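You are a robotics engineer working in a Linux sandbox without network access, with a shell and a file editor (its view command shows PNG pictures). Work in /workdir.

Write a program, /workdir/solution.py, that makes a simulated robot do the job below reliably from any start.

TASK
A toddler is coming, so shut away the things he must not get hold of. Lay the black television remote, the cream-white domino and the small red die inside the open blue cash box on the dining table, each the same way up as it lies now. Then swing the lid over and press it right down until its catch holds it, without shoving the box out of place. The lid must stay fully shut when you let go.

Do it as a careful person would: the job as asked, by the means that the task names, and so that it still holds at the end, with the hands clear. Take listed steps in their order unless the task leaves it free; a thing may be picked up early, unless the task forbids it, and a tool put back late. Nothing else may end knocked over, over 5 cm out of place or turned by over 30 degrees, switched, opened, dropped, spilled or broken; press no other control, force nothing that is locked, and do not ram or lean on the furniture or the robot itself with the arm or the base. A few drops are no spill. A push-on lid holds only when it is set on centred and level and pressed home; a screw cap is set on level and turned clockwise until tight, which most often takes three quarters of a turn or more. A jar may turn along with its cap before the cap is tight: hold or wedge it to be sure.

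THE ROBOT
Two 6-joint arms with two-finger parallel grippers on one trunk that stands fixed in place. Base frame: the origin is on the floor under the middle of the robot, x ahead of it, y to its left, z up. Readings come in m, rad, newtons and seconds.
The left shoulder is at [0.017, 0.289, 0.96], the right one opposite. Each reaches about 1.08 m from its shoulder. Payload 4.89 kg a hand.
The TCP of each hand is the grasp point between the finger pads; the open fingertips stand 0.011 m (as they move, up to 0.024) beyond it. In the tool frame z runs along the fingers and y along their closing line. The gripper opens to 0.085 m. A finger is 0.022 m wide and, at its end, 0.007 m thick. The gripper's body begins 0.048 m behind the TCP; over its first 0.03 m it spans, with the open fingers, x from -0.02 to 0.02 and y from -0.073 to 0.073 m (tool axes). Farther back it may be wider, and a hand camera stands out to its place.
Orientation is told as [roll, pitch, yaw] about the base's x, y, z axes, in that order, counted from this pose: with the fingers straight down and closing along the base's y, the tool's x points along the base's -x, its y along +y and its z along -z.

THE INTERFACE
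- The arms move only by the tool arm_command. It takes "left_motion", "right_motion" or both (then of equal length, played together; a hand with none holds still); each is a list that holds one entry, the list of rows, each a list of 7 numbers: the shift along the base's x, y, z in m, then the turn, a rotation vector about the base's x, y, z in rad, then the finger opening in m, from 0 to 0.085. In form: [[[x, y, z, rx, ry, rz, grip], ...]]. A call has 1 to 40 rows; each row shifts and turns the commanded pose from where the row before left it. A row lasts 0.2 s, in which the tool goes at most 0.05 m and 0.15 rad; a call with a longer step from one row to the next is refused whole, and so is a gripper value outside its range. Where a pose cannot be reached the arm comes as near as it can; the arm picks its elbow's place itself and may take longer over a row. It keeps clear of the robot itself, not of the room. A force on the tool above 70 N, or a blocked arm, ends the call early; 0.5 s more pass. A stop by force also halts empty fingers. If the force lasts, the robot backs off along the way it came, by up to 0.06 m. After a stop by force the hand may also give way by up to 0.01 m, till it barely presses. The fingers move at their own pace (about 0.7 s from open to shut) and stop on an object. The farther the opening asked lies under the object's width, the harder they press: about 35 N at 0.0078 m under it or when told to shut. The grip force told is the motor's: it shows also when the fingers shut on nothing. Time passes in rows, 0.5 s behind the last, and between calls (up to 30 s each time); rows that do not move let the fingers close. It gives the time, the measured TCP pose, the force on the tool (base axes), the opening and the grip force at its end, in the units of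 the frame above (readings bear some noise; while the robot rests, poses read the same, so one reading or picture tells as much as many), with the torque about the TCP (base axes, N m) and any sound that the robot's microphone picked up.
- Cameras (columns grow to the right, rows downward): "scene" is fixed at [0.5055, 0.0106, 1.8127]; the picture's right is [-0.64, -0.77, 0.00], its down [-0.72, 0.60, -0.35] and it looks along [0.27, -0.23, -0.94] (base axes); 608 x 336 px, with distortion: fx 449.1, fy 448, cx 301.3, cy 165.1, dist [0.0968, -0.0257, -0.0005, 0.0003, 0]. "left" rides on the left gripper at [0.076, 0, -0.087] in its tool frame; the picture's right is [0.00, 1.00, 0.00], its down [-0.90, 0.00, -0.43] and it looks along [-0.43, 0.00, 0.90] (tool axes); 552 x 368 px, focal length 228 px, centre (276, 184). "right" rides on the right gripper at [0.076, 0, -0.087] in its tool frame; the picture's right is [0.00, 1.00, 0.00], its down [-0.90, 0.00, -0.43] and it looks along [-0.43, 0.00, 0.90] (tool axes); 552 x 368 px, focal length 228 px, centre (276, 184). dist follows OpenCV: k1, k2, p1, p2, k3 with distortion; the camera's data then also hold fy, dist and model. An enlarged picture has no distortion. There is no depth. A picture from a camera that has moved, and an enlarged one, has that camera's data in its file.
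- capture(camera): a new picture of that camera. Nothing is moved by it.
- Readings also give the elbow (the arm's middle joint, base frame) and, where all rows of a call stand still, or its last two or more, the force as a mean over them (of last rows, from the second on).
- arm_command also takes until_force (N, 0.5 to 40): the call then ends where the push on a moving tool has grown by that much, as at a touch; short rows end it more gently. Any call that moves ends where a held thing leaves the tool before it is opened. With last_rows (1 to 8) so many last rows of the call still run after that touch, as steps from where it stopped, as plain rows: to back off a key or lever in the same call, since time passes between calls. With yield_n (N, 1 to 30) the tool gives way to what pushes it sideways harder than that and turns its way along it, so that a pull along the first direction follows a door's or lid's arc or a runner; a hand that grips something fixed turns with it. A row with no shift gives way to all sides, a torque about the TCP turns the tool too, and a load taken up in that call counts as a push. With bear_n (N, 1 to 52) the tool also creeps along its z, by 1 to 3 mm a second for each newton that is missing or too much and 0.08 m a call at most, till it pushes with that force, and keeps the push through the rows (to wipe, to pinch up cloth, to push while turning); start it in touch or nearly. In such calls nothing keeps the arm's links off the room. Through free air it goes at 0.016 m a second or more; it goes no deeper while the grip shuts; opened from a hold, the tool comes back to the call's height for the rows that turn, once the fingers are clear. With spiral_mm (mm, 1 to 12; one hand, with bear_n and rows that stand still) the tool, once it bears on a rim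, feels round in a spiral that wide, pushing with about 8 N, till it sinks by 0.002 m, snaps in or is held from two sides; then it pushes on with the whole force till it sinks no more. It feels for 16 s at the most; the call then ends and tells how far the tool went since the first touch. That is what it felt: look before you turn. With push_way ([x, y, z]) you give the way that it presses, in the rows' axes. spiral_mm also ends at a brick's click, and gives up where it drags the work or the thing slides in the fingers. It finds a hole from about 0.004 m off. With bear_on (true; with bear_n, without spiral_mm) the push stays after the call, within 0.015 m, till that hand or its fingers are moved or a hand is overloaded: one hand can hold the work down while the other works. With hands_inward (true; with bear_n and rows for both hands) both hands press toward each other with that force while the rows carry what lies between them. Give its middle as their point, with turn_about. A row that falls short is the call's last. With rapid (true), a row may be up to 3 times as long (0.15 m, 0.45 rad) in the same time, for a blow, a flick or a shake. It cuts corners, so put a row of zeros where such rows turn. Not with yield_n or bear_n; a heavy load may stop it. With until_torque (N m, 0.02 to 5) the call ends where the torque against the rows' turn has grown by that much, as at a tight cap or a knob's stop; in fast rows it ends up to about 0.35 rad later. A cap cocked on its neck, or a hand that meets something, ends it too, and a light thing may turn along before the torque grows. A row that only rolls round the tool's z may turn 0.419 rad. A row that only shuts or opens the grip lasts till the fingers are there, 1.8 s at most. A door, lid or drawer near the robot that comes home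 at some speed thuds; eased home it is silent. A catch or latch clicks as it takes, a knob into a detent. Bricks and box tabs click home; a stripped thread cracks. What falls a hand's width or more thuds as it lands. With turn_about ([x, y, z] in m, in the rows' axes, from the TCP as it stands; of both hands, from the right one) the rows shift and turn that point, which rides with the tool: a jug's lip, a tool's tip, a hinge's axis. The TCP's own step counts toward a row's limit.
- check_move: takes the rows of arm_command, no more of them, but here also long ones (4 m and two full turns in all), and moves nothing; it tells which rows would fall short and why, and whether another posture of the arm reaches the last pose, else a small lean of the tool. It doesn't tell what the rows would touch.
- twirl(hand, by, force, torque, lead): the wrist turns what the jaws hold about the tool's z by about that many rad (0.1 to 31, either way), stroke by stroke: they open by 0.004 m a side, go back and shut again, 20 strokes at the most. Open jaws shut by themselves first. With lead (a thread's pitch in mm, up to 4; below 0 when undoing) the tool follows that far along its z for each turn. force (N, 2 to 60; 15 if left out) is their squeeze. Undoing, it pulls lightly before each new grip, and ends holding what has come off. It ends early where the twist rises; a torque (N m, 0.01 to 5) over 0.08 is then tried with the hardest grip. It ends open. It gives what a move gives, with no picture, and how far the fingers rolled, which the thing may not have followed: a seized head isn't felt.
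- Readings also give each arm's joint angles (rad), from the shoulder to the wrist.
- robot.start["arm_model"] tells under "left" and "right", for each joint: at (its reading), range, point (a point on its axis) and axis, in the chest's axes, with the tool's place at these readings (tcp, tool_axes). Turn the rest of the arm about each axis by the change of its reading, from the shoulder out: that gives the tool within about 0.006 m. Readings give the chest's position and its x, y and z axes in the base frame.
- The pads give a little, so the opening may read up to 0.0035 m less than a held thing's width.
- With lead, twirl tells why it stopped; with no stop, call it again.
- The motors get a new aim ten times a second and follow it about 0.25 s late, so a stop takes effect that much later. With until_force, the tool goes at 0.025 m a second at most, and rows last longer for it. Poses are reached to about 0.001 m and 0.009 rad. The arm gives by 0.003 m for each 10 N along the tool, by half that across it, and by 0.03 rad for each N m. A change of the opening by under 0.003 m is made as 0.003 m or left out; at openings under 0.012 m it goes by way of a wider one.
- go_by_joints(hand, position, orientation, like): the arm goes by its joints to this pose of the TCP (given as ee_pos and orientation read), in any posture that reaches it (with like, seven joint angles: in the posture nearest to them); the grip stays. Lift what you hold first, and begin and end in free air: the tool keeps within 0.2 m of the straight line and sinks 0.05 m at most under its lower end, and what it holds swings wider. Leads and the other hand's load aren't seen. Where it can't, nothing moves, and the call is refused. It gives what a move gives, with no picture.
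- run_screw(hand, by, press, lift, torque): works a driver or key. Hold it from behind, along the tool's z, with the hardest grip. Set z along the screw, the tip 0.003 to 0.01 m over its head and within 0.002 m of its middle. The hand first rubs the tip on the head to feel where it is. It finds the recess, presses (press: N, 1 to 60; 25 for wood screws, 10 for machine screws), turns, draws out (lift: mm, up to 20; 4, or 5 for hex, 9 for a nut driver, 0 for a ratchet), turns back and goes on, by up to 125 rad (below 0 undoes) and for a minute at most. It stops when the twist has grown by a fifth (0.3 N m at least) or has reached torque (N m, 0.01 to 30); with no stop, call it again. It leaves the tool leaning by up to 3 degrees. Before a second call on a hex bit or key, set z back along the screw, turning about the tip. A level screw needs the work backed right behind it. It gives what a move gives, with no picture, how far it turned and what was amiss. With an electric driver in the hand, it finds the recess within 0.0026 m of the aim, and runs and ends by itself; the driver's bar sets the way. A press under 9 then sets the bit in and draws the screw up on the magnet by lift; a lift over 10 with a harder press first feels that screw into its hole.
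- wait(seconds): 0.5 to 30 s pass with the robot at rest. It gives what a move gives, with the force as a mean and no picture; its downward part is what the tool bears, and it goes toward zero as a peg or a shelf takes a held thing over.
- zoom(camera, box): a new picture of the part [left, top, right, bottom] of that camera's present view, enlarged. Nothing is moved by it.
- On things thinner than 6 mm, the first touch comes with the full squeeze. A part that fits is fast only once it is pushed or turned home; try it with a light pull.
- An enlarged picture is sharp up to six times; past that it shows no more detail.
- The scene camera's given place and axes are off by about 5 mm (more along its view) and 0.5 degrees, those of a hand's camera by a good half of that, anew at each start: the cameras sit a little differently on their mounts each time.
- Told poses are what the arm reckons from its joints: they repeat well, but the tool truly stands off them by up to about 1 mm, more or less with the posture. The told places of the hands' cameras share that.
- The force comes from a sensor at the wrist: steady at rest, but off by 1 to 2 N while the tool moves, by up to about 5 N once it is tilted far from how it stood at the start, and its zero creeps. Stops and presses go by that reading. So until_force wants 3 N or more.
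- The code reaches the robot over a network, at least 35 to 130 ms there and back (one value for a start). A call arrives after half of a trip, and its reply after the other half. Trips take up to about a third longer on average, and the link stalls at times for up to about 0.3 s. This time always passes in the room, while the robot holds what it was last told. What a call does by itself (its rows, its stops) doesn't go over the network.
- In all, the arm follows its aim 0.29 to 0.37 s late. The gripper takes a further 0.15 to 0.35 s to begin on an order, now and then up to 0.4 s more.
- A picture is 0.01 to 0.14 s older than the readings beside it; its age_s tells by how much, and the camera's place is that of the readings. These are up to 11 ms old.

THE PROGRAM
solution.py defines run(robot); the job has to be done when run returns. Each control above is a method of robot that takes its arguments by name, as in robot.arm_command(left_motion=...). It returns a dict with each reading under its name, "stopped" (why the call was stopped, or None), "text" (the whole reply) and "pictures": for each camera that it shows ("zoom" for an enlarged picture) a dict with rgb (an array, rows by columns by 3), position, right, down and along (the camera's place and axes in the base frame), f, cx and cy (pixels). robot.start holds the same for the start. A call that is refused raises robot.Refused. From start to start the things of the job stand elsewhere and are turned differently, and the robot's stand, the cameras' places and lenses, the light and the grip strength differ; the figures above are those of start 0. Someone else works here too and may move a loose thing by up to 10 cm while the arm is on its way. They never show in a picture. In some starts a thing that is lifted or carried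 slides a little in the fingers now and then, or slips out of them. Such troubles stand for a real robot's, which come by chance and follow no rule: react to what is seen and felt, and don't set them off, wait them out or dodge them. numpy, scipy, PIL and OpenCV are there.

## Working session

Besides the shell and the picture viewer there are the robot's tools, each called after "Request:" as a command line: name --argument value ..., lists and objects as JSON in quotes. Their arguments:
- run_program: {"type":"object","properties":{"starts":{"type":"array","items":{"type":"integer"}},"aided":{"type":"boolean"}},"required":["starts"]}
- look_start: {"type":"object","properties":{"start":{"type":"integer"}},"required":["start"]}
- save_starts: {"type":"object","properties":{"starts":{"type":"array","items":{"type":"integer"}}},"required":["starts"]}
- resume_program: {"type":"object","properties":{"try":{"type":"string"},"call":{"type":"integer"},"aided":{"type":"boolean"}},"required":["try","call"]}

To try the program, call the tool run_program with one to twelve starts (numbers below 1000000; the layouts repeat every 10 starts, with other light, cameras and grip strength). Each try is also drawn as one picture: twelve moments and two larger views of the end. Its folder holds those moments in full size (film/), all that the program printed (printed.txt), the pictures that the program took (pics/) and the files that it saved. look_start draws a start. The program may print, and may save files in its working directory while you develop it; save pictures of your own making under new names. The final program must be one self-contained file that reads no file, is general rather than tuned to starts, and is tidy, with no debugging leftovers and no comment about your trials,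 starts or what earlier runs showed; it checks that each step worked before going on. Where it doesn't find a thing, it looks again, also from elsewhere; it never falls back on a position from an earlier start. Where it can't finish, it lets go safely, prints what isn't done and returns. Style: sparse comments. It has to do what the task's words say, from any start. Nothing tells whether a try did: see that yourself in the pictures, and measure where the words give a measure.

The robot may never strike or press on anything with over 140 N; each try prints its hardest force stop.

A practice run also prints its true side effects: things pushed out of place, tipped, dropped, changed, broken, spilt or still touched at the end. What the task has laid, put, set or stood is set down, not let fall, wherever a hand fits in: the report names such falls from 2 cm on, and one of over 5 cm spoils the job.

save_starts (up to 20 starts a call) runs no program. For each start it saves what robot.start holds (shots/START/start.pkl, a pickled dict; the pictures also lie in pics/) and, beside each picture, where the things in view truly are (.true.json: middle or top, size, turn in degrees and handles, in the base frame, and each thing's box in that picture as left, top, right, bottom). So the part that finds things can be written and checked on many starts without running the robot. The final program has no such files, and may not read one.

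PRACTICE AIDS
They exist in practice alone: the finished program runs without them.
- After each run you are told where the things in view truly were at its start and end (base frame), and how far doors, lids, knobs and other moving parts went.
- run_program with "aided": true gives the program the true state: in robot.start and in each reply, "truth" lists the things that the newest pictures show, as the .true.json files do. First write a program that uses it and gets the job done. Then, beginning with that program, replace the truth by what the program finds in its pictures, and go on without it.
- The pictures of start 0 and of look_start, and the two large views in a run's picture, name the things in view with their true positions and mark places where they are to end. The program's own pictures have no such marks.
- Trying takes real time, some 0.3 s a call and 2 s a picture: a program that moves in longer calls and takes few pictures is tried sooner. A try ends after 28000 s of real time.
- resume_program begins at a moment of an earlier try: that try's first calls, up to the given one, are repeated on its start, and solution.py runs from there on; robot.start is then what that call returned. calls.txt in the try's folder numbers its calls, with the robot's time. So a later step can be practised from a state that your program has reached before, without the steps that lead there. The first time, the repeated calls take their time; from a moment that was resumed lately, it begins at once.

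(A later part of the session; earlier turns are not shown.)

```bash
cd /workdir && cut -c1-260 runs/011_start50/events.txt; echo; cut -c1-260 runs/011_start52/events.txt
```

```text
 16    40 read_die -> (1, [(0, 1)])
 16    40 survey -> [ 0.8801 -0.0803  0.7875] -0.001 lid 104.7 bowl [ 1.1121 -0.3123  0.7875] | ['remote [ 0.8335 -0.304   0.7875] 82', 'domino [ 0.7397 -0.2228  0.7875] -55', 'die [ 0.8059 -0.4265  0.7875] 19'] {'remote': True, 'domino': True, 'die': 1}
 16    40 take remote [ 0.8335 -0.304   0.7875] 82 w0.046 o0.064 cost 1.0 skew 0.0 turn False pose [ 0.8304 -0.3248  0.8155  0.5181 -0.0758  1.4255]
 18    47 confirm -> remote [ 0.8333 -0.3039  0.7875] 82
 20    50 confirm -> remote [ 0.8338 -0.304   0.7875] 82
 22    54    touch [-0.122  -0.436   9.9804] (4, 0.001) [ 0.  -0.6  1.2]
 25    59 recover stopped in row 4 (right hand): the held thing left the tool; the commanded pose is now the measured one pose [ 0.829  -0.332   0.8432  0.5213 -0.0776  1.4213] width 0.0343
 40    91 survey -> [ 0.8801 -0.0797  0.7871] -0.002 lid 104.7 bowl [ 1.1041 -0.3117  0.7871] | ['remote [ 0.8318 -0.3067  0.7871] 82', 'domino [ 0.7396 -0.2227  0.7871] -54', 'die [ 0.8061 -0.4265  0.7871] 16'] {'remote': True, 'domino': True, 'die': 1}
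 42    98 wrong_face -> 0
 42    98 take remote [ 0.8318 -0.3067  0.7871] 82 w0.046 o0.064 cost 1.1 skew 0.0 turn False pose [ 0.8288 -0.3276  0.8151  0.5185 -0.0731  1.4308]
 44   105 confirm -> remote [ 0.8321 -0.3068  0.7871] 82
 46   107 confirm -> remote [ 0.8293 -0.3064  0.7871] 82
 48   112    touch [ 0.0659 -0.6902 10.5185] (4, 0.001) [-0.5 -0.5  0.9]
 51   117 take -> 0.0459
 51   117 lay remote [ 0.8661 -0.0864  0.7911] -0
 57   137    touch [-0.0919 -0.0741  4.4116] (4, 0.004) [ 0.4  0.5 -0.8]
 58   140    touch [0.2081 0.5259 9.0116] (8, 0.001) [-0.7  0.4  0.2]
 61   144 lay -> 
 63   147 check_box -> ['domino [ 0.7396 -0.2227  0.7871] -54', 'die [ 0.8061 -0.4265  0.7871] 16', 'remote [ 0.8653 -0.0865  0.7911] 0']
 63   147 take domino [ 0.7396 -0.2227  0.7871] -54 w0.024 o0.042 cost 2.2 skew 0.0 turn False pose [ 0.7508 -0.2383  0.8147  0.5315  0.3819  2.1939]
 67   161 confirm -> domino [ 0.7388 -0.2207  0.7871] -54
 69   163 confirm -> domino [ 0.7391 -0.2205  0.7871] -54
 71   167    touch [ 0.5071 -0.1389 10.633 ] (4, 0.001) [ 0.4 -0.8  1.3]
 74   172 take -> 0.024
 74   172 lay domino [ 0.9401 -0.4997  0.7871] 255
 77   181    touch [ 0.103  -0.2127 10.663 ] (3, 0.001) [-0.1  0.3  0.3]
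 80   186 lay -> 
 80   186 take domino [ 0.9401 -0.4997  0.7871] 255 w0.048 o0.066 cost 0.0 skew 0.0 turn False pose [ 0.9382 -0.4991  0.812  -0.0452 -0.1686 -0.2618]
 82   193 confirm -> domino [ 0.9395 -0.5014  0.7871] 255
 84   196 confirm -> domino [ 0.9397 -0.5014  0.7871] 255
 86   200    touch [-0.2589  0.1344 10.5733] (4, 0.001) [-0.3  0.2  0.6]
 89   204 take -> 0.0481
 89   204 lay domino [ 0.8306 -0.0349  0.7911] 179
 96   229    touch [ 0.9754 -0.3941  9.9284] (3, 0.001) [0.  0.3 1.4]
 99   233 lay -> 
101   239 check_box -> ['die [ 0.8061 -0.4265  0.7871] 16', 'remote [ 0.8655 -0.087   0.7911] -0', 'domino [ 0.8308 -0.0355  0.7911] 180']
101   239 take die [ 0.8061 -0.4265  0.7871] 16 w0.016 o0.034 cost 0.7 skew 0.0 turn False pose [ 0.8085 -0.4349  0.8161  0.6698  0.1967 -1.2852]
105   250 confirm -> die [ 0.8056 -0.4243  0.7871] 16
107   252 confirm -> die [ 0.8059 -0.425   0.7871] 16
109   256    touch [ 0.0931 -0.269  10.5421] (4, 0.001) [-0.1 -0.3  1.4]
112   260 take -> 0.0159
112   260 lay die [ 0.8164 -0.1363  0.7911] 180
113   265 recover stopped in row 8 (right hand): the held thing left the tool; the commanded pose is now the measured one pose [ 0.802  -0.4384  0.8457  0.5941  0.3966 -0.9533] width 0.0043
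128   296 survey -> [ 0.8799 -0.0801  0.7871] 6.282 lid 104.5 bowl [ 1.1039 -0.3121  0.7871] | ['remote [ 0.8658 -0.0874  0.7911] 0', 'domino [ 0.8314 -0.0358  0.7911] 179', 'die [ 0.7858 -0.4104  0.7871] -20'] {'remote': True, 'domino': True, 'die': 1}
132   306 read_die -> (5, [(0, 6), (0, 6)])
132   306 wrong_face -> 5
132   306 take die [ 0.7862 -0.4095  0.7871] 5 w0.016 o0.034 cost 0.5 skew 0.0 turn True pose [ 0.7879 -0.4301  0.8108  1.0436  0.0867 -1.4879]
134   315 confirm -> die [ 0.7854 -0.4077  0.7871] 5
136   318 confirm -> die [ 0.7858 -0.4079  0.7871] 5
138   321    touch [-0.2196 -0.2998 10.3058] (4, 0.001) [-0.3 -0.3  0.5]
141   326 take -> 0.0159
141   326 lay die [ 0.7899 -0.4101  0.7871] 30
146   344    touch [ 0.1331 -0.1613 11.3437] (3, 0.001) [-0.6  0.7  0.1]
149   349 lay -> 
162   383 read_die -> (1, [(0, 5), (0, 5), (4, 2), (0, 5), (3, 6), (2, 3), (1, 1)])
162   383 wrong_face -> 1
162   383 take die [ 0.7889 -0.4124  0.7871] 16 w0.016 o0.034 cost 1.0 skew 0.0 turn True pose [ 0.804  -0.4081  0.8158 -0.1423  0.5039 -2.8664]
165   399 confirm -> die [ 0.7882 -0.4121  0.7871] 16
167   401 confirm -> die [ 0.7892 -0.4116  0.7871] 16
169   405    touch [ 0.6952 -0.287  10.1749] (4, 0.001) [-0.5 -0.8  1.4]
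172   410 take -> 0.0159
172   410 lay die [ 0.7899 -0.4101  0.7871] 105
176   423    touch [-0.3614 -0.2647  9.0682] (3, 0.001) [-0.1 -1.   1.3]
179   428 lay -> 
181   434 read_die -> (0, [(0, 1)])
181   434 wrong_face -> 0
181   434 take die [ 0.7892 -0.4105  0.7871] 104 w0.016 o0.034 cost 0.7 skew 0.0 turn False pose [ 0.7912 -0.419   0.8161  0.6788  0.1633 -1.3348]
183   441 confirm -> die [ 0.7893 -0.4085  0.7871] 104
185   444 confirm -> die [ 0.7892 -0.4088  0.7871] 104
187   448    touch [ 0.5297 -0.2274 10.4416] (4, 0.001) [-0.1 -0.6  1.4]
190   452 take -> 0.0159
190   452 lay die [ 0.8178 -0.1368  0.7911] 630
197   480    touch [-0.138   0.9059 12.7179] (3, 0.001) [-0.7  0.   1. ]
200   484 lay -> 
202   491 check_box -> ['remote [ 0.8656 -0.0865  0.7911] 1', 'domino [ 0.8307 -0.0356  0.7911] 179', 'die [ 0.8182 -0.134   0.7911] 625']
204   496 lid_stands -> True
211   522 lid_stands -> False
214   535    touch [-0.2976  0.2524 10.7624] (3,) [-1.1  0.4  0.9]
217   544    touch [-0.4976  0.3524 10.6624] (3,) [-1.2  0.3  1.7]
218   546 press_lid -> True
### 207 arm_command heard: click

 15    37 read_die -> (1, [(0, 1)])
 15    37 survey -> [ 0.8807 -0.0309  0.7896] -0.000 lid 104.9 bowl [ 1.1127 -0.2629  0.7896] | ['remote [ 0.7404 -0.3712  0.7896] -45', 'domino [ 0.9427 -0.2036  0.7896] -87', 'die [ 0.9766 -0.4528  0.7896] -38'] {'remote': True, 'domino': True, 'die': 1}
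 15    37 take remote [ 0.7404 -0.3712  0.7896] -45 w0.046 o0.064 cost 1.8 skew 0.0 turn False pose [ 0.7658 -0.3967  0.8176  0.3708  0.3697  2.3547]
 17    48 confirm -> remote [ 0.7378 -0.3738  0.7896] -45
 19    50 confirm -> remote [ 0.737  -0.3745  0.7896] -45
 21    56    touch [-0.2267 -0.1754  8.1887] (4, 0.001) [0.  0.4 0.7]
 24    60 take -> 0.046
 24    60 lay remote [ 0.8694 -0.0358  0.7936] 180
 29    79    touch [ 0.0951 -0.4049  9.2818] (3, 0.001) [ 0.  -1.2  0.7]
 32    84 lay -> 
 34    86 check_box -> ['domino [ 0.9427 -0.2036  0.7896] -87', 'die [ 0.9766 -0.4528  0.7896] -38', 'remote [ 0.8679 -0.0365  0.7936] 180']
 34    86 slide domino [ 0.9427 -0.2036  0.7896] -87 [-0.0707 -0.0707  0.    ]
 39   101 confirm -> domino [ 0.9417 -0.2045  0.7896] -87
 41   107    touch [-0.8341 -0.5067  5.5704] (3, 0.001) [-0.2 -1.2  2.9]
 56   142 survey -> [ 0.8808 -0.0304  0.7894] 6.283 lid 104.9 bowl [ 1.1048 -0.2624  0.7894] | ['remote [ 0.8691 -0.0374  0.7934] 179', 'domino [ 0.8733 -0.2723  0.7894] -88', 'die [ 0.9782 -0.4539  0.7894] -42'] {'remote': True, 'domino': True, 'die': 1}
 58   148 wrong_face -> 0
 58   148 take domino [ 0.8733 -0.2723  0.7894] -88 w0.048 o0.066 cost 0.1 skew 0.0 turn False pose [ 0.8713 -0.2724  0.8143  0.0056 -0.1744  0.0322]
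 60   152 confirm -> domino [ 0.8722 -0.2721  0.7894] -88
 62   155 confirm -> domino [ 0.8724 -0.2717  0.7894] -88
 64   160    touch [0.5178 0.4996 8.0266] (4, 0.001) [-0.4 -0.6  1.3]
 67   165 take -> 0.0481
 67   165 lay domino [0.826  0.014  0.7934] 548
 72   185    touch [-0.3949 -0.406   7.7817] (3, 0.001) [ 0.2 -0.6  0.7]
 75   190 lay -> 
 77   195 check_box -> ['die [ 0.9782 -0.4539  0.7894] -42', 'remote [ 0.8685 -0.0361  0.7934] 179', 'domino [0.8258 0.0129 0.7934] 548']
 77   195 take die [ 0.9782 -0.4539  0.7894] -42 w0.016 o0.034 cost 0.2 skew 0.0 turn False pose [ 0.9772 -0.4529  0.8179 -0.0583 -0.0649  2.4099]
 81   207 confirm -> die [ 0.978  -0.4527  0.7894] -42
 83   210 confirm -> die [ 0.9786 -0.4532  0.7894] -42
 85   214    touch [-0.1924 -0.0347  8.0268] (4, 0.001) [ 0.3 -0.2  0.2]
 88   219 take -> 0.0161
 88   219 lay die [ 0.8107 -0.0805  0.7934] 451
 94   244    touch [-0.051  -0.8412  8.5556] (3, 0.001) [ 0.  -0.4  1.3]
 97   249 lay -> 
 99   254 check_box -> ['remote [ 0.8686 -0.0363  0.7934] 180', 'domino [0.8258 0.0131 0.7934] 548', 'die [ 0.8106 -0.0814  0.7934] 446']
101   258 lid_stands -> True
108   284 lid_stands -> False
111   297    touch [ 0.206  -0.0754  8.4162] (3,) [-0.8 -0.5  0.8]
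114   306    touch [-0.194   0.5246  8.5162] (3,) [ 0.1 -0.7  0.3]
115   308 press_lid -> True
### 104 arm_command heard: click
```

View /workdir/runs/011_start50/film.png

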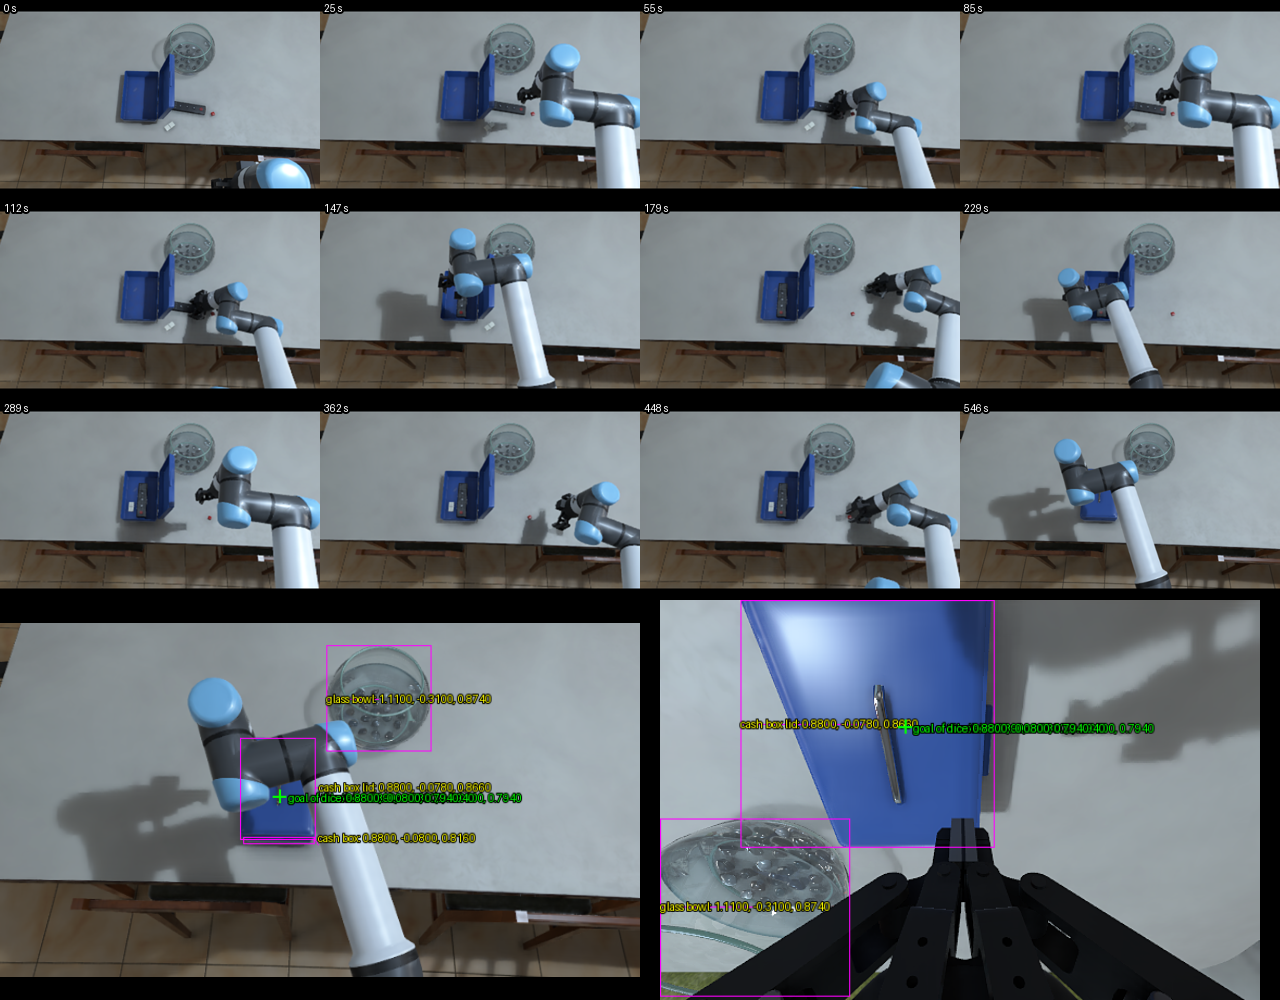

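Request:
run_program --starts '[51,53,54,55,56,57,58,59,60,61,62,63]'

```text
start 51: the program ran to its end; ended at 330 s after 124 calls; force stops 0; side effects: none; picture: runs/012_start51/film.png
truly, at the start (base frame, m): television remote middle [0.884, -0.318, 0.799], turned -53.0 degrees; cash box top [0.88, -0.03, 0.794], turned 180.0 degrees; domino middle [0.872, -0.171, 0.794], turned -85.0 degrees; dice middle [0.752, -0.197, 0.798], turned 18.0 degrees; cash box lid middle [0.88, -0.16, 0.924], turned to 105.0 degrees (shut 0.0, open 105.0)
truly, at the end (base frame, m): television remote middle [0.871, -0.034, 0.803], turned 0.0 degrees; cash box top [0.88, -0.03, 0.794], turned 180.0 degrees; domino middle [0.827, 0.014, 0.798], turned -171.0 degrees; dice middle [0.827, -0.084, 0.802], turned -171.0 degrees; cash box lid middle [0.88, -0.028, 0.866], turned to -0.0 degrees (shut 0.0, open 105.0); television remote channel down key middle [0.873, -0.034, 0.814], slid to -0.0 (shut 0.0, open 0.002); television remote channel up key middle [0.906, -0.034, 0.814], slid to -0.0 (shut 0.0, open 0.002); television remote volume key middle [0.84, -0.034, 0.814], slid to -0.0 (shut 0.0, open 0.002); cash box middle [0.88, -0.03, 0.816], turned 180.0 degrees; television remote power key middle [0.939, -0.034, 0.814], slid to -0.0 (shut 0.0, open 0.002); glass bowl middle [1.11, -0.26, 0.874], turned 180.0 degrees
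truly, parts that move: cash box lid turns from 0 (shut) to 105 (open) degrees: 105 at the start, -0 to 105 on the way, -0 at the end; television remote volume key slides from 0 (shut) to 2 (open) mm: -0 at the start, -0 to -0 on the way, -0 at the end; television remote channel down key slides from 0 (shut) to 2 (open) mm: -0 at the start, -0 to -0 on the way, -0 at the end; television remote channel up key slides from 0 (shut) to 2 (open) mm: -0 at the start, -0 to -0 on the way, -0 at the end; television remote power key slides from 0 (shut) to 2 (open) mm: -0 at the start, -0 to -0 on the way, -0 at the end
Done: all three things are in the box and its lid is latched.
calls 124 clock 330.0

start 53: the program ran to its end; ended at 264 s after 95 calls; force stops 0; side effects: none; picture: runs/012_start53/film.png
truly, at the start (base frame, m): television remote middle [0.838, -0.374, 0.799], turned 75.0 degrees; cash box top [0.88, -0.03, 0.794], turned -180.0 degrees; domino middle [0.696, -0.285, 0.794], turned -49.0 degrees; dice middle [0.952, -0.347, 0.798], turned 100.0 degrees; cash box lid middle [0.88, -0.16, 0.924], turned to 105.0 degrees (shut 0.0, open 105.0)
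truly, at the end (base frame, m): television remote middle [0.869, -0.034, 0.803], turned 0.0 degrees; cash box top [0.88, -0.03, 0.794], turned -180.0 degrees; domino middle [0.826, 0.014, 0.798], turned 8.0 degrees; dice middle [0.801, -0.084, 0.802], turned -33.0 degrees; cash box lid middle [0.88, -0.028, 0.866], turned to -0.0 degrees (shut 0.0, open 105.0); television remote channel down key middle [0.871, -0.034, 0.814], slid to -0.0 (shut 0.0, open 0.002); television remote channel up key middle [0.904, -0.034, 0.814], slid to -0.0 (shut 0.0, open 0.002); television remote volume key middle [0.838, -0.034, 0.814], slid to -0.0 (shut 0.0, open 0.002); cash box middle [0.88, -0.03, 0.816], turned -180.0 degrees; television remote power key middle [0.937, -0.034, 0.814], slid to -0.0 (shut 0.0, open 0.002); glass bowl middle [1.11, -0.26, 0.874], turned -180.0 degrees
truly, parts that move: cash box lid turns from 0 (shut) to 105 (open) degrees: 105 at the start, -0 to 105 on the way, -0 at the end; television remote power key slides from 0 (shut) to 2 (open) mm: -0 at the start, -0 to -0 on the way, -0 at the end; television remote channel up key slides from 0 (shut) to 2 (open) mm: -0 at the start, -0 to -0 on the way, -0 at the end; television remote channel down key slides from 0 (shut) to 2 (open) mm: -0 at the start, -0 to -0 on the way, -0 at the end; television remote volume key slides from 0 (shut) to 2 (open) mm: -0 at the start, -0 to -0 on the way, -0 at the end
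Done: all three things are in the box and its lid is latched.
calls 95 clock 264.0

start 54: the program ran to its end; ended at 549 s after 240 calls; force stops 0; side effects: cash box was pushed out of place; picture: runs/012_start54/film.png
truly, at the start (base frame, m): television remote middle [0.849, -0.306, 0.799], turned 153.0 degrees; cash box top [0.88, -0.03, 0.794], turned -180.0 degrees; domino middle [0.741, -0.186, 0.794], turned 146.0 degrees; dice middle [0.934, -0.401, 0.798], turned -179.0 degrees; cash box lid middle [0.88, -0.16, 0.924], turned to 105.0 degrees (shut 0.0, open 105.0)
truly, at the end (base frame, m): television remote middle [0.927, -0.055, 0.803], turned -163.0 degrees; cash box top [0.933, -0.047, 0.794], turned -163.0 degrees; domino middle [0.868, -0.022, 0.798], turned 24.0 degrees; dice middle [0.888, -0.118, 0.802], turned 107.0 degrees; cash box lid middle [0.933, -0.045, 0.866], turned to -0.0 degrees (shut 0.0, open 105.0); television remote channel down key middle [0.925, -0.055, 0.814], slid to -0.0 (shut 0.0, open 0.002); television remote volume key middle [0.956, -0.046, 0.814], slid to -0.0 (shut 0.0, open 0.002); television remote channel up key middle [0.893, -0.065, 0.814], slid to -0.0 (shut 0.0, open 0.002); cash box middle [0.933, -0.047, 0.816], turned -163.0 degrees; television remote power key middle [0.861, -0.074, 0.814], slid to -0.0 (shut 0.0, open 0.002); glass bowl middle [1.11, -0.26, 0.874], turned 180.0 degrees
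truly, parts that move: cash box lid turns from 0 (shut) to 105 (open) degrees: 105 at the start, -0 to 105 on the way, -0 at the end; television remote power key slides from 0 (shut) to 2 (open) mm: -0 at the start, -0 to -0 on the way, -0 at the end; television remote channel up key slides from 0 (shut) to 2 (open) mm: -0 at the start, -0 to -0 on the way, -0 at the end; television remote channel down key slides from 0 (shut) to 2 (open) mm: -0 at the start, -0 to -0 on the way, -0 at the end; television remote volume key slides from 0 (shut) to 2 (open) mm: -0 at the start, -0 to -0 on the way, -0 at the end
Setback: stopped in row 6 (right hand): the held thing left the tool; the commanded pose is now the measured one
Setback: the die does not come to rest where it should
Done: all three things are in the box and its lid is latched.
calls 240 clock 549.1

start 55: the program ran to its end; ended at 266 s after 97 calls; force stops 0; side effects: none; picture: runs/012_start55/film.png
truly, at the start (base frame, m): television remote middle [0.751, -0.285, 0.799], turned 4.0 degrees; cash box top [0.88, -0.03, 0.794], turned 180.0 degrees; domino middle [0.783, -0.375, 0.794], turned -139.0 degrees; dice middle [0.8, -0.431, 0.798], turned 17.0 degrees; cash box lid middle [0.88, -0.16, 0.924], turned to 105.0 degrees (shut 0.0, open 105.0)
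truly, at the end (base frame, m): television remote middle [0.864, -0.035, 0.803], turned -179.0 degrees; cash box top [0.88, -0.03, 0.794], turned -180.0 degrees; domino middle [0.826, 0.011, 0.798], turned -173.0 degrees; dice middle [0.81, -0.083, 0.802], turned -91.0 degrees; cash box lid middle [0.88, -0.028, 0.866], turned to -0.0 degrees (shut 0.0, open 105.0); television remote channel down key middle [0.862, -0.035, 0.814], slid to -0.0 (shut 0.0, open 0.002); television remote volume key middle [0.895, -0.034, 0.814], slid to -0.0 (shut 0.0, open 0.002); television remote channel up key middle [0.829, -0.036, 0.814], slid to -0.0 (shut 0.0, open 0.002); cash box middle [0.88, -0.03, 0.816], turned -180.0 degrees; television remote power key middle [0.796, -0.037, 0.814], slid to -0.0 (shut 0.0, open 0.002); glass bowl middle [1.11, -0.26, 0.874], turned 180.0 degrees
truly, parts that move: cash box lid turns from 0 (shut) to 105 (open) degrees: 105 at the start, -0 to 105 on the way, -0 at the end; television remote volume key slides from 0 (shut) to 2 (open) mm: -0 at the start, -0 to -0 on the way, -0 at the end; television remote channel down key slides from 0 (shut) to 2 (open) mm: -0 at the start, -0 to -0 on the way, -0 at the end; television remote channel up key slides from 0 (shut) to 2 (open) mm: -0 at the start, -0 to -0 on the way, -0 at the end; television remote power key slides from 0 (shut) to 2 (open) mm: -0 at the start, -0 to -0 on the way, -0 at the end
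Done: all three things are in the box and its lid is latched.
calls 97 clock 265.7

start 56: the program ran to its end; ended at 302 s after 109 calls; force stops 0; side effects: none; picture: runs/012_start56/film.png
truly, at the start (base frame, m): television remote middle [0.884, -0.546, 0.799], turned 176.0 degrees; cash box top [0.93, -0.13, 0.794], turned 180.0 degrees; domino middle [0.793, -0.454, 0.794], turned -86.0 degrees; dice middle [0.887, -0.303, 0.798], turned -112.0 degrees; cash box lid middle [0.93, -0.26, 0.924], turned to 105.0 degrees (shut 0.0, open 105.0); television remote power key middle [0.816, -0.541, 0.81], slid to -0.0 (shut 0.0, open 0.002)
truly, at the end (base frame, m): television remote middle [0.921, -0.136, 0.803], turned 180.0 degrees; cash box top [0.93, -0.13, 0.794], turned 180.0 degrees; domino middle [0.879, -0.088, 0.798], turned 5.0 degrees; dice middle [0.873, -0.185, 0.802], turned 94.0 degrees; cash box lid middle [0.93, -0.128, 0.866], turned to -0.0 degrees (shut 0.0, open 105.0); television remote channel down key middle [0.919, -0.136, 0.814], slid to -0.0 (shut 0.0, open 0.002); television remote volume key middle [0.952, -0.137, 0.814], slid to -0.0 (shut 0.0, open 0.002); television remote channel up key middle [0.886, -0.136, 0.814], slid to -0.0 (shut 0.0, open 0.002); cash box middle [0.93, -0.13, 0.816], turned 180.0 degrees; television remote power key middle [0.853, -0.136, 0.814], slid to -0.0 (shut 0.0, open 0.002); glass bowl middle [1.16, -0.36, 0.874], turned 180.0 degrees
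truly, parts that move: cash box lid turns from 0 (shut) to 105 (open) degrees: 105 at the start, -0 to 105 on the way, -0 at the end; television remote power key slides from 0 (shut) to 2 (open) mm: -0 at the start, -0 to -0 on the way, -0 at the end; television remote channel up key slides from 0 (shut) to 2 (open) mm: -0 at the start, -0 to -0 on the way, -0 at the end; television remote channel down key slides from 0 (shut) to 2 (open) mm: -0 at the start, -0 to -0 on the way, -0 at the end; television remote volume key slides from 0 (shut) to 2 (open) mm: -0 at the start, -0 to -0 on the way, -0 at the end
Setback: the remote does not come to rest where it should
Done: all three things are in the box and its lid is latched.
calls 109 clock 301.8

start 57: the program ran to its end; ended at 287 s after 113 calls; force stops 0; side effects: none; picture: runs/012_start57/film.png
truly, at the start (base frame, m): television remote middle [0.737, -0.28, 0.799], turned 111.0 degrees; cash box top [0.88, -0.08, 0.794], turned -180.0 degrees; domino middle [0.886, -0.238, 0.794], turned 12.0 degrees; dice middle [0.722, -0.485, 0.798], turned 20.0 degrees; cash box lid middle [0.88, -0.21, 0.924], turned to 105.0 degrees (shut 0.0, open 105.0); television remote power key middle [0.712, -0.217, 0.81], slid to -0.0 (shut 0.0, open 0.002); television remote channel up key middle [0.724, -0.247, 0.81], slid to -0.0 (shut 0.0, open 0.002); television remote channel down key middle [0.736, -0.278, 0.81], slid to -0.0 (shut 0.0, open 0.002); television remote volume key middle [0.748, -0.309, 0.81], slid to -0.0 (shut 0.0, open 0.002)
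truly, at the end (base frame, m): television remote middle [0.867, -0.085, 0.803], turned 0.0 degrees; cash box top [0.88, -0.08, 0.794], turned -180.0 degrees; domino middle [0.83, -0.034, 0.798], turned 0.0 degrees; dice middle [0.818, -0.133, 0.802], turned 89.0 degrees; cash box lid middle [0.88, -0.078, 0.866], turned to -0.0 degrees (shut 0.0, open 105.0); television remote channel down key middle [0.869, -0.085, 0.814], slid to -0.0 (shut 0.0, open 0.002); television remote channel up key middle [0.902, -0.085, 0.814], slid to -0.0 (shut 0.0, open 0.002); television remote volume key middle [0.836, -0.085, 0.814], slid to -0.0 (shut 0.0, open 0.002); cash box middle [0.88, -0.08, 0.816], turned -180.0 degrees; television remote power key middle [0.935, -0.085, 0.814], slid to -0.0 (shut 0.0, open 0.002); glass bowl middle [1.11, -0.31, 0.874], turned -180.0 degrees
truly, parts that move: cash box lid turns from 0 (shut) to 105 (open) degrees: 105 at the start, -0 to 105 on the way, -0 at the end; television remote power key slides from 0 (shut) to 2 (open) mm: -0 at the start, -0 to -0 on the way, -0 at the end; television remote channel up key slides from 0 (shut) to 2 (open) mm: -0 at the start, -0 to -0 on the way, -0 at the end; television remote channel down key slides from 0 (shut) to 2 (open) mm: -0 at the start, -0 to -0 on the way, -0 at the end; television remote volume key slides from 0 (shut) to 2 (open) mm: -0 at the start, -0 to -0 on the way, -0 at the end
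Done: all three things are in the box and its lid is latched.
calls 113 clock 287.0

start 58: the program ran to its end; ended at 262 s after 96 calls; force stops 0; side effects: none; picture: runs/012_start58/film.png
truly, at the start (base frame, m): television remote middle [0.908, -0.4, 0.799], turned -80.0 degrees; cash box top [0.88, -0.08, 0.794], turned -180.0 degrees; domino middle [0.785, -0.354, 0.794], turned 102.0 degrees; dice middle [0.7, -0.351, 0.798], turned 26.0 degrees; cash box lid middle [0.88, -0.21, 0.924], turned to 105.0 degrees (shut 0.0, open 105.0)
truly, at the end (base frame, m): television remote middle [0.866, -0.086, 0.803], turned -179.0 degrees; cash box top [0.88, -0.08, 0.794], turned -180.0 degrees; domino middle [0.831, -0.036, 0.798], turned 1.0 degrees; dice middle [0.821, -0.134, 0.802], turned 180.0 degrees; cash box lid middle [0.88, -0.078, 0.866], turned to -0.0 degrees (shut 0.0, open 105.0); television remote channel down key middle [0.864, -0.086, 0.814], slid to -0.0 (shut 0.0, open 0.002); television remote volume key middle [0.897, -0.085, 0.814], slid to -0.0 (shut 0.0, open 0.002); television remote channel up key middle [0.831, -0.086, 0.814], slid to -0.0 (shut 0.0, open 0.002); cash box middle [0.88, -0.08, 0.816], turned -180.0 degrees; television remote power key middle [0.798, -0.086, 0.814], slid to -0.0 (shut 0.0, open 0.002); glass bowl middle [1.11, -0.31, 0.874], turned -180.0 degrees
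truly, parts that move: cash box lid turns from 0 (shut) to 105 (open) degrees: 105 at the start, -0 to 105 on the way, -0 at the end; television remote volume key slides from 0 (shut) to 2 (open) mm: -0 at the start, -0 to -0 on the way, -0 at the end; television remote channel down key slides from 0 (shut) to 2 (open) mm: -0 at the start, -0 to -0 on the way, -0 at the end; television remote channel up key slides from 0 (shut) to 2 (open) mm: -0 at the start, -0 to -0 on the way, -0 at the end; television remote power key slides from 0 (shut) to 2 (open) mm: -0 at the start, -0 to -0 on the way, -0 at the end
Done: all three things are in the box and its lid is latched.
calls 96 clock 261.5

start 59: the program ran to its end; ended at 303 s after 115 calls; force stops 0; side effects: none; picture: runs/012_start59/film.png
truly, at the start (base frame, m): television remote middle [0.819, -0.425, 0.799], turned -94.0 degrees; cash box top [0.88, -0.08, 0.794], turned -180.0 degrees; domino middle [0.915, -0.249, 0.794], turned -104.0 degrees; dice middle [0.914, -0.47, 0.798], turned -68.0 degrees; cash box lid middle [0.88, -0.21, 0.924], turned to 105.0 degrees (shut 0.0, open 105.0)
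truly, at the end (base frame, m): television remote middle [0.864, -0.086, 0.803], turned 180.0 degrees; cash box top [0.88, -0.08, 0.794], turned -180.0 degrees; domino middle [0.83, -0.035, 0.798], turned 180.0 degrees; dice middle [0.82, -0.135, 0.802], turned -91.0 degrees; cash box lid middle [0.88, -0.078, 0.866], turned to -0.0 degrees (shut 0.0, open 105.0); television remote channel down key middle [0.862, -0.086, 0.814], slid to -0.0 (shut 0.0, open 0.002); television remote volume key middle [0.895, -0.086, 0.814], slid to -0.0 (shut 0.0, open 0.002); television remote channel up key middle [0.829, -0.086, 0.814], slid to -0.0 (shut 0.0, open 0.002); cash box middle [0.88, -0.08, 0.817], turned -180.0 degrees; television remote power key middle [0.796, -0.086, 0.814], slid to -0.0 (shut 0.0, open 0.002); glass bowl middle [1.11, -0.31, 0.874], turned -180.0 degrees
truly, parts that move: cash box lid turns from 0 (shut) to 105 (open) degrees: 105 at the start, -0 to 105 on the way, -0 at the end; television remote volume key slides from 0 (shut) to 2 (open) mm: -0 at the start, -0 to -0 on the way, -0 at the end; television remote channel down key slides from 0 (shut) to 2 (open) mm: -0 at the start, -0 to -0 on the way, -0 at the end; television remote channel up key slides from 0 (shut) to 2 (open) mm: -0 at the start, -0 to -0 on the way, -0 at the end; television remote power key slides from 0 (shut) to 2 (open) mm: -0 at the start, -0 to -0 on the way, -0 at the end
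Done: all three things are in the box and its lid is latched.
calls 115 clock 303.2

start 60: the program ran to its end; ended at 300 s after 111 calls; force stops 0; side effects: none; picture: runs/012_start60/film.png
truly, at the start (base frame, m): television remote middle [0.834, -0.303, 0.799], turned -98.0 degrees; cash box top [0.88, -0.08, 0.794], turned 180.0 degrees; domino middle [0.74, -0.222, 0.794], turned -53.0 degrees; dice middle [0.806, -0.426, 0.798], turned 19.0 degrees; cash box lid middle [0.88, -0.21, 0.924], turned to 105.0 degrees (shut 0.0, open 105.0)
truly, at the end (base frame, m): television remote middle [0.866, -0.087, 0.803], turned -180.0 degrees; cash box top [0.88, -0.08, 0.794], turned 180.0 degrees; domino middle [0.832, -0.037, 0.798], turned 180.0 degrees; dice middle [0.817, -0.135, 0.802], turned -180.0 degrees; cash box lid middle [0.88, -0.078, 0.866], turned to -0.0 degrees (shut 0.0, open 105.0); television remote channel down key middle [0.864, -0.087, 0.814], slid to -0.0 (shut 0.0, open 0.002); television remote volume key middle [0.897, -0.086, 0.814], slid to -0.0 (shut 0.0, open 0.002); television remote channel up key middle [0.831, -0.087, 0.814], slid to -0.0 (shut 0.0, open 0.002); cash box middle [0.88, -0.08, 0.817], turned 180.0 degrees; television remote power key middle [0.798, -0.087, 0.814], slid to -0.0 (shut 0.0, open 0.002); glass bowl middle [1.11, -0.31, 0.874], turned 180.0 degrees
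truly, parts that move: cash box lid turns from 0 (shut) to 105 (open) degrees: 105 at the start, -0 to 105 on the way, -0 at the end; television remote volume key slides from 0 (shut) to 2 (open) mm: -0 at the start, -0 to -0 on the way, -0 at the end; television remote channel down key slides from 0 (shut) to 2 (open) mm: -0 at the start, -0 to -0 on the way, -0 at the end; television remote channel up key slides from 0 (shut) to 2 (open) mm: -0 at the start, -0 to -0 on the way, -0 at the end; television remote power key slides from 0 (shut) to 2 (open) mm: -0 at the start, -0 to -0 on the way, -0 at the end
Done: all three things are in the box and its lid is latched.
calls 111 clock 299.7

start 61: the program ran to its end; ended at 325 s after 124 calls; force stops 0; side effects: none; picture: runs/012_start61/film.png
truly, at the start (base frame, m): television remote middle [0.884, -0.318, 0.799], turned -53.0 degrees; cash box top [0.88, -0.03, 0.794], turned -180.0 degrees; domino middle [0.872, -0.171, 0.794], turned -85.0 degrees; dice middle [0.752, -0.197, 0.798], turned 18.0 degrees; cash box lid middle [0.88, -0.16, 0.924], turned to 105.0 degrees (shut 0.0, open 105.0)
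truly, at the end (base frame, m): television remote middle [0.87, -0.034, 0.803], turned 0.0 degrees; cash box top [0.88, -0.03, 0.794], turned -180.0 degrees; domino middle [0.825, 0.015, 0.798], turned -172.0 degrees; dice middle [0.827, -0.084, 0.802], turned -171.0 degrees; cash box lid middle [0.88, -0.028, 0.866], turned to -0.0 degrees (shut 0.0, open 105.0); television remote channel down key middle [0.872, -0.034, 0.814], slid to -0.0 (shut 0.0, open 0.002); television remote channel up key middle [0.905, -0.034, 0.814], slid to -0.0 (shut 0.0, open 0.002); television remote volume key middle [0.839, -0.034, 0.814], slid to -0.0 (shut 0.0, open 0.002); cash box middle [0.88, -0.03, 0.817], turned -180.0 degrees; television remote power key middle [0.938, -0.034, 0.814], slid to -0.0 (shut 0.0, open 0.002); glass bowl middle [1.11, -0.26, 0.874], turned -180.0 degrees
truly, parts that move: cash box lid turns from 0 (shut) to 105 (open) degrees: 105 at the start, -0 to 105 on the way, -0 at the end; television remote volume key slides from 0 (shut) to 2 (open) mm: -0 at the start, -0 to -0 on the way, -0 at the end; television remote channel down key slides from 0 (shut) to 2 (open) mm: -0 at the start, -0 to -0 on the way, -0 at the end; television remote channel up key slides from 0 (shut) to 2 (open) mm: -0 at the start, -0 to -0 on the way, -0 at the end; television remote power key slides from 0 (shut) to 2 (open) mm: -0 at the start, -0 to -0 on the way, -0 at the end
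Done: all three things are in the box and its lid is latched.
calls 124 clock 325.4

start 62: the program ran to its end; ended at 640 s after 263 calls; force stops 0; side effects: none; picture: runs/012_start62/film.png
truly, at the start (base frame, m): television remote middle [0.741, -0.37, 0.799], turned -45.0 degrees; cash box top [0.88, -0.03, 0.794], turned -180.0 degrees; domino middle [0.943, -0.202, 0.794], turned 93.0 degrees; dice middle [0.978, -0.452, 0.798], turned -130.0 degrees; cash box lid middle [0.88, -0.16, 0.924], turned to 105.0 degrees (shut 0.0, open 105.0)
truly, at the end (base frame, m): television remote middle [0.87, -0.035, 0.803], turned -179.0 degrees; cash box top [0.88, -0.03, 0.794], turned -180.0 degrees; domino middle [0.825, 0.013, 0.798], turned 7.0 degrees; dice middle [0.809, -0.082, 0.802], turned -179.0 degrees; cash box lid middle [0.88, -0.028, 0.866], turned to -0.0 degrees (shut 0.0, open 105.0); television remote channel down key middle [0.868, -0.035, 0.814], slid to -0.0 (shut 0.0, open 0.002); television remote volume key middle [0.901, -0.035, 0.814], slid to -0.0 (shut 0.0, open 0.002); television remote channel up key middle [0.835, -0.036, 0.814], slid to -0.0 (shut 0.0, open 0.002); cash box middle [0.88, -0.03, 0.816], turned -180.0 degrees; television remote power key middle [0.802, -0.036, 0.814], slid to -0.0 (shut 0.0, open 0.002); glass bowl middle [1.11, -0.26, 0.874], turned -180.0 degrees
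truly, parts that move: cash box lid turns from 0 (shut) to 105 (open) degrees: 105 at the start, -0 to 105 on the way, -0 at the end; television remote volume key slides from 0 (shut) to 2 (open) mm: -0 at the start, -0 to -0 on the way, -0 at the end; television remote channel down key slides from 0 (shut) to 2 (open) mm: -0 at the start, -0 to -0 on the way, -0 at the end; television remote channel up key slides from 0 (shut) to 2 (open) mm: -0 at the start, -0 to -0 on the way, -0 at the end; television remote power key slides from 0 (shut) to 2 (open) mm: -0 at the start, -0 to -0 on the way, -0 at the end
Setback: stopped in row 25 (right hand): the held thing left the tool; the commanded pose is now the measured one
Setback: the die is not where it was
Setback: the die is not where it was
Done: all three things are in the box and its lid is latched.
calls 263 clock 640.1

start 63: the program ran to its end; ended at 330 s after 124 calls; force stops 0; side effects: none; picture: runs/012_start63/film.png
truly, at the start (base frame, m): television remote middle [0.838, -0.374, 0.799], turned 75.0 degrees; cash box top [0.88, -0.03, 0.794], turned -180.0 degrees; domino middle [0.696, -0.285, 0.794], turned -49.0 degrees; dice middle [0.952, -0.347, 0.798], turned 100.0 degrees; cash box lid middle [0.88, -0.16, 0.924], turned to 105.0 degrees (shut 0.0, open 105.0)
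truly, at the end (base frame, m): television remote middle [0.87, -0.035, 0.803], turned 0.0 degrees; cash box top [0.88, -0.03, 0.794], turned -180.0 degrees; domino middle [0.826, 0.014, 0.798], turned 8.0 degrees; dice middle [0.811, -0.083, 0.802], turned -35.0 degrees; cash box lid middle [0.88, -0.028, 0.866], turned to -0.0 degrees (shut 0.0, open 105.0); television remote channel down key middle [0.872, -0.035, 0.814], slid to -0.0 (shut 0.0, open 0.002); television remote channel up key middle [0.905, -0.035, 0.814], slid to -0.0 (shut 0.0, open 0.002); television remote volume key middle [0.839, -0.035, 0.814], slid to -0.0 (shut 0.0, open 0.002); cash box middle [0.88, -0.03, 0.816], turned -180.0 degrees; television remote power key middle [0.938, -0.035, 0.814], slid to -0.0 (shut 0.0, open 0.002); glass bowl middle [1.11, -0.26, 0.874], turned -180.0 degrees
truly, parts that move: cash box lid turns from 0 (shut) to 105 (open) degrees: 105 at the start, -0 to 105 on the way, -0 at the end; television remote power key slides from 0 (shut) to 2 (open) mm: -0 at the start, -0 to -0 on the way, -0 at the end; television remote channel up key slides from 0 (shut) to 2 (open) mm: -0 at the start, -0 to -0 on the way, -0 at the end; television remote channel down key slides from 0 (shut) to 2 (open) mm: -0 at the start, -0 to -0 on the way, -0 at the end; television remote volume key slides from 0 (shut) to 2 (open) mm: -0 at the start, -0 to -0 on the way, -0 at the end
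Setback: stopped in row 22 (right hand): the held thing left the tool; the commanded pose is now the measured one
Done: all three things are in the box and its lid is latched.
calls 124 clock 330.1
```

```bash
cd /workdir; cp solution.py src_old/solution_012.py; grep -v "confirm\|lay -> \|take -> " runs/012_start54/events.txt | cut -c1-250; echo; grep -v "confirm\|lay -> \|take -> " runs/012_start56/events.txt | head -12| cut -c1-250
```

```text
 15    37 read_die -> (1, [(0, 1), (3, 3)])
 15    37 survey -> [ 0.8812 -0.0312  0.7891] 0.002 lid 104.6 bowl [ 1.1052 -0.2632  0.7891] | ['remote [ 0.8485 -0.3068  0.7891] -27', 'domino [ 0.7413 -0.1875  0.7891] -35', 'die [ 0.9334 -0.4023  0.7891] 3'] {'remote': True, 'domino': True, 'die':
 15    37 take remote [ 0.8485 -0.3068  0.7891] -27 w0.046 o0.064 cost 1.6 skew 0.0 turn False pose [ 0.8163 -0.2905  0.8172 -0.2372 -0.4668 -0.4701]
 21    51    touch [ 0.1037 -0.3051  8.3559] (4, 0.001) [0.  0.3 1.3]
 24    55 lay remote [ 0.8702 -0.0361  0.7931] 0
 31    80    touch [0.4556 0.2456 8.449 ] (3, 0.001) [-0.1  0.4 -0.1]
 36    87 check_box -> ['domino [ 0.7413 -0.1875  0.7891] -35', 'die [ 0.9334 -0.4023  0.7891] 3', 'remote [ 0.8693 -0.0354  0.7931] -2']
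 36    87 take domino [ 0.7413 -0.1875  0.7891] -35 w0.048 o0.066 cost 0.2 skew 0.0 turn False pose [ 0.7396 -0.1899  0.815   0.3232 -0.223   0.9669]
 44   105    touch [-0.1375 -0.3459  8.084 ] (4, 0.001) [0.5 0.9 0.4]
 47   110 lay domino [ 0.7912 -0.3312  0.7891] 315
 50   117    touch [ 0.2486 -0.4118  8.677 ] (3, 0.001) [0.3 0.3 0.3]
 53   122 take domino [ 0.7912 -0.3312  0.7891] 315 w0.048 o0.066 cost 0.1 skew 0.0 turn False pose [ 0.7898 -0.3326  0.814   0.1234 -0.1234  0.7854]
 59   132    touch [0.1893 0.477  8.1107] (4, 0.001) [0.1 0.5 1.2]
 62   137 lay domino [0.8258 0.0137 0.7931] 188
 67   156    touch [-0.8236 -0.6822  8.4658] (3, 0.001) [-0.2  0.   1.4]
 72   165 check_box -> ['die [ 0.9334 -0.4023  0.7891] 3', 'remote [ 0.8694 -0.0354  0.7931] -2', 'domino [0.8251 0.0123 0.7931] 186']
 72   165 take die [ 0.9334 -0.4023  0.7891] 3 w0.016 o0.034 cost 0.1 skew 0.0 turn False pose [ 0.9334 -0.4037  0.8177  0.0871  0.005  -1.5131]
 80   184    touch [-0.0212 -0.6277  8.1108] (4, 0.001) [0.5 0.1 1.8]
 83   189 lay die [ 0.8117 -0.0809  0.7931] -1
 85   198 recover stopped in row 6 (right hand): the held thing left the tool; the commanded pose is now the measured one pose [ 0.7084 -0.1926  0.8596 -0.0016 -0.117  -0.3608] width 0.0043
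 99   225 survey -> [ 0.8811 -0.0312  0.7898] 0.001 lid 104.8 bowl [ 1.1051 -0.2712  0.7898] | ['remote [ 0.8706 -0.0375  0.7938] 0', 'domino [0.8253 0.0114 0.7938] 189', 'die [ 0.7294 -0.2109  0.7898] -39'] {'remote': True, 'domino': True, 'die': 1}
103   233 read_die -> (3, [(0, 4), (0, 4), (3, 1)])
103   233 wrong_face -> 3
103   233 take die [ 0.7282 -0.2107  0.7898] -37 w0.016 o0.034 cost 0.5 skew 0.0 turn False pose [ 0.7266 -0.2128  0.819   0.1385 -0.1062  0.9168]
110   248    touch [-0.634   0.029   7.3968] (4, 0.001) [0.4 0.5 1.3]
113   252 lay die [ 0.7911 -0.3312  0.7898] 315
116   259    touch [ 0.3808 -0.3367  7.1379] (3, 0.001) [-0.2  0.3  0.8]
129   284 read_die -> (4, [(0, 4), (0, 4), (1, 5), (0, 4), (4, 1)])
129   284 wrong_face -> 4
129   284 take die [ 0.7911 -0.3299  0.7898] 236 w0.016 o0.034 cost 0.7 skew 0.0 turn True pose [ 0.7781 -0.3211  0.8184 -0.2948 -0.4327 -0.598 ]
135   295    touch [ 0.0052 -0.122   7.7839] (4, 0.001) [-0.4 -0.1  1.5]
138   299 lay die [ 0.7911 -0.3312  0.7898] 120
141   310    touch [ 0.3336  0.1624 11.1772] (3, 0.001) [ 0.2 -0.3  0.2]
146   321 read_die -> (0, [(0, 1)])
146   321 wrong_face -> 0
146   321 take die [ 0.7915 -0.3315  0.7898] 121 w0.016 o0.034 cost 0.0 skew 0.0 turn False pose [ 0.7927 -0.3308  0.8183 -0.0443  0.0752  0.5328]
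152   332    touch [-0.0798 -0.1375  7.682 ] (4, 0.001) [-0.3  0.   1.3]
155   336 lay die [ 0.8112 -0.0813  0.7938] 1
159   350    touch [ 1.1679 -0.088  68.1108] (4, 0.004) [ 0.8 -0.2  0.1]
159   350 recover the die does not come to rest where it should pose [ 0.8124 -0.0828  0.8954  0.0911 -0.0055 -1.5543] width 0.0160
160   352 lay die [ 0.7911 -0.3312  0.7898] 120
178   393 survey -> [ 0.9352 -0.0473  0.789 ] 0.296 lid 105.1 bowl [ 1.1032 -0.2633  0.789 ] | ['remote [ 0.9249 -0.057   0.793 ] 18', 'domino [ 0.8666 -0.0235  0.793 ] 204', 'die [ 0.8188 -0.268   0.789 ] -1'] {'remote': True, 'domino': True, 'die':
186   413 read_die -> (3, [(0, 2), (0, 2), (0, 2), (3, 2), (0, 2), (3, 1)])
186   413 wrong_face -> 3
186   413 take die [ 0.8166 -0.2675  0.789 ] -2 w0.016 o0.034 cost 0.7 skew 0.0 turn True pose [ 0.8008 -0.2671  0.8177 -0.014  -0.5234 -0.0268]
192   422    touch [0.0987 0.1328 8.2637] (4, 0.001) [0.  0.1 0.9]
195   427 lay die [ 0.7852 -0.3473  0.789 ] 270
200   443    touch [ 0.0176 -0.2802 10.257 ] (3, 0.001) [-1.2 -0.6  1. ]
205   455 read_die -> (0, [(0, 1)])
205   455 wrong_face -> 0
205   455 take die [ 0.7845 -0.3472  0.789 ] 267 w0.016 o0.034 cost 0.0 skew 0.0 turn False pose [ 0.7831 -0.3472  0.8175 -0.004  -0.0872 -0.0459]
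211   466    touch [ 0.1261 -0.1656  8.1618] (4, 0.001) [-0.4  0.   1.2]
214   470 lay die [ 0.8883 -0.1178  0.793 ] 197
219   486    touch [-0.4481 -0.3747  9.5907] (3, 0.001) [-0.3  0.   1.1]
224   496 check_box -> ['remote [ 0.925  -0.0578  0.793 ] 17', 'domino [ 0.867 -0.024  0.793] 204', 'die [ 0.8893 -0.119   0.793 ] 201']
226   500 lid_stands -> True
233   526 lid_stands -> False
236   538    touch [0.4008 0.3044 8.4917] (3,) [-0.4 -0.1  1. ]
239   547    touch [0.4008 0.3044 8.7917] (3,) [-0.8 -0.3  1. ]
240   549 press_lid -> True
### 229 arm_command heard: click

 15    40 read_die -> (1, [(0, 1), (4, 3)])
 15    40 survey -> [ 0.9305 -0.1319  0.7879] 6.286 lid 104.3 bowl [ 1.1545 -0.3639  0.7879] | ['remote [ 0.8831 -0.5472  0.7879] -4', 'domino [ 0.7931 -0.4557  0.7879] -86', 'die [ 0.8861 -0.3031  0.7879] -21'] {'remote': True, 'domino': True, 'die'
 15    40 take remote [ 0.8831 -0.5472  0.7879] -4 w0.046 o0.064 cost 0.9 skew 0.0 turn False pose [ 0.8621 -0.5457  0.8159 -0.0365 -0.5223 -0.0697]
 21    54    touch [ 0.3307 -0.1436 10.4261] (4, 0.001) [1.3 0.1 0.2]
 24    58 lay remote [ 0.9192 -0.1369  0.7919] 360
 30    83    touch [-0.1547  0.5216  6.3192] (4, 0.004) [ 1.1  0.  -0.6]
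 31    85    touch [-0.1547  0.7216 14.3192] (8, 0.001) [ 1.2 -0.1  0.5]
 31    85 recover the remote does not come to rest where it should pose [ 0.898  -0.1362  0.8312  0.0021 -0.534   0.004 ] width 0.0461
 32    87 lay remote [ 0.9305 -0.5519  0.7879] 15
 47   122 survey -> [ 0.9308 -0.1317  0.7884] 0.003 lid 104.3 bowl [ 1.1548 -0.3637  0.7884] | ['remote [ 0.9195 -0.1388  0.7924] 1', 'domino [ 0.793  -0.4558  0.7884] -87', 'die [ 0.8876 -0.3038  0.7884] -22'] {'remote': True, 'domino': True, 'die':
 50   131 wrong_face -> 0
 50   131 take domino [ 0.793  -0.4558  0.7884] -87 w0.048 o0.066 cost 0.0 skew 0.0 turn False pose [ 0.795  -0.4557  0.8132 -0.009   0.1743  0.0516]
```

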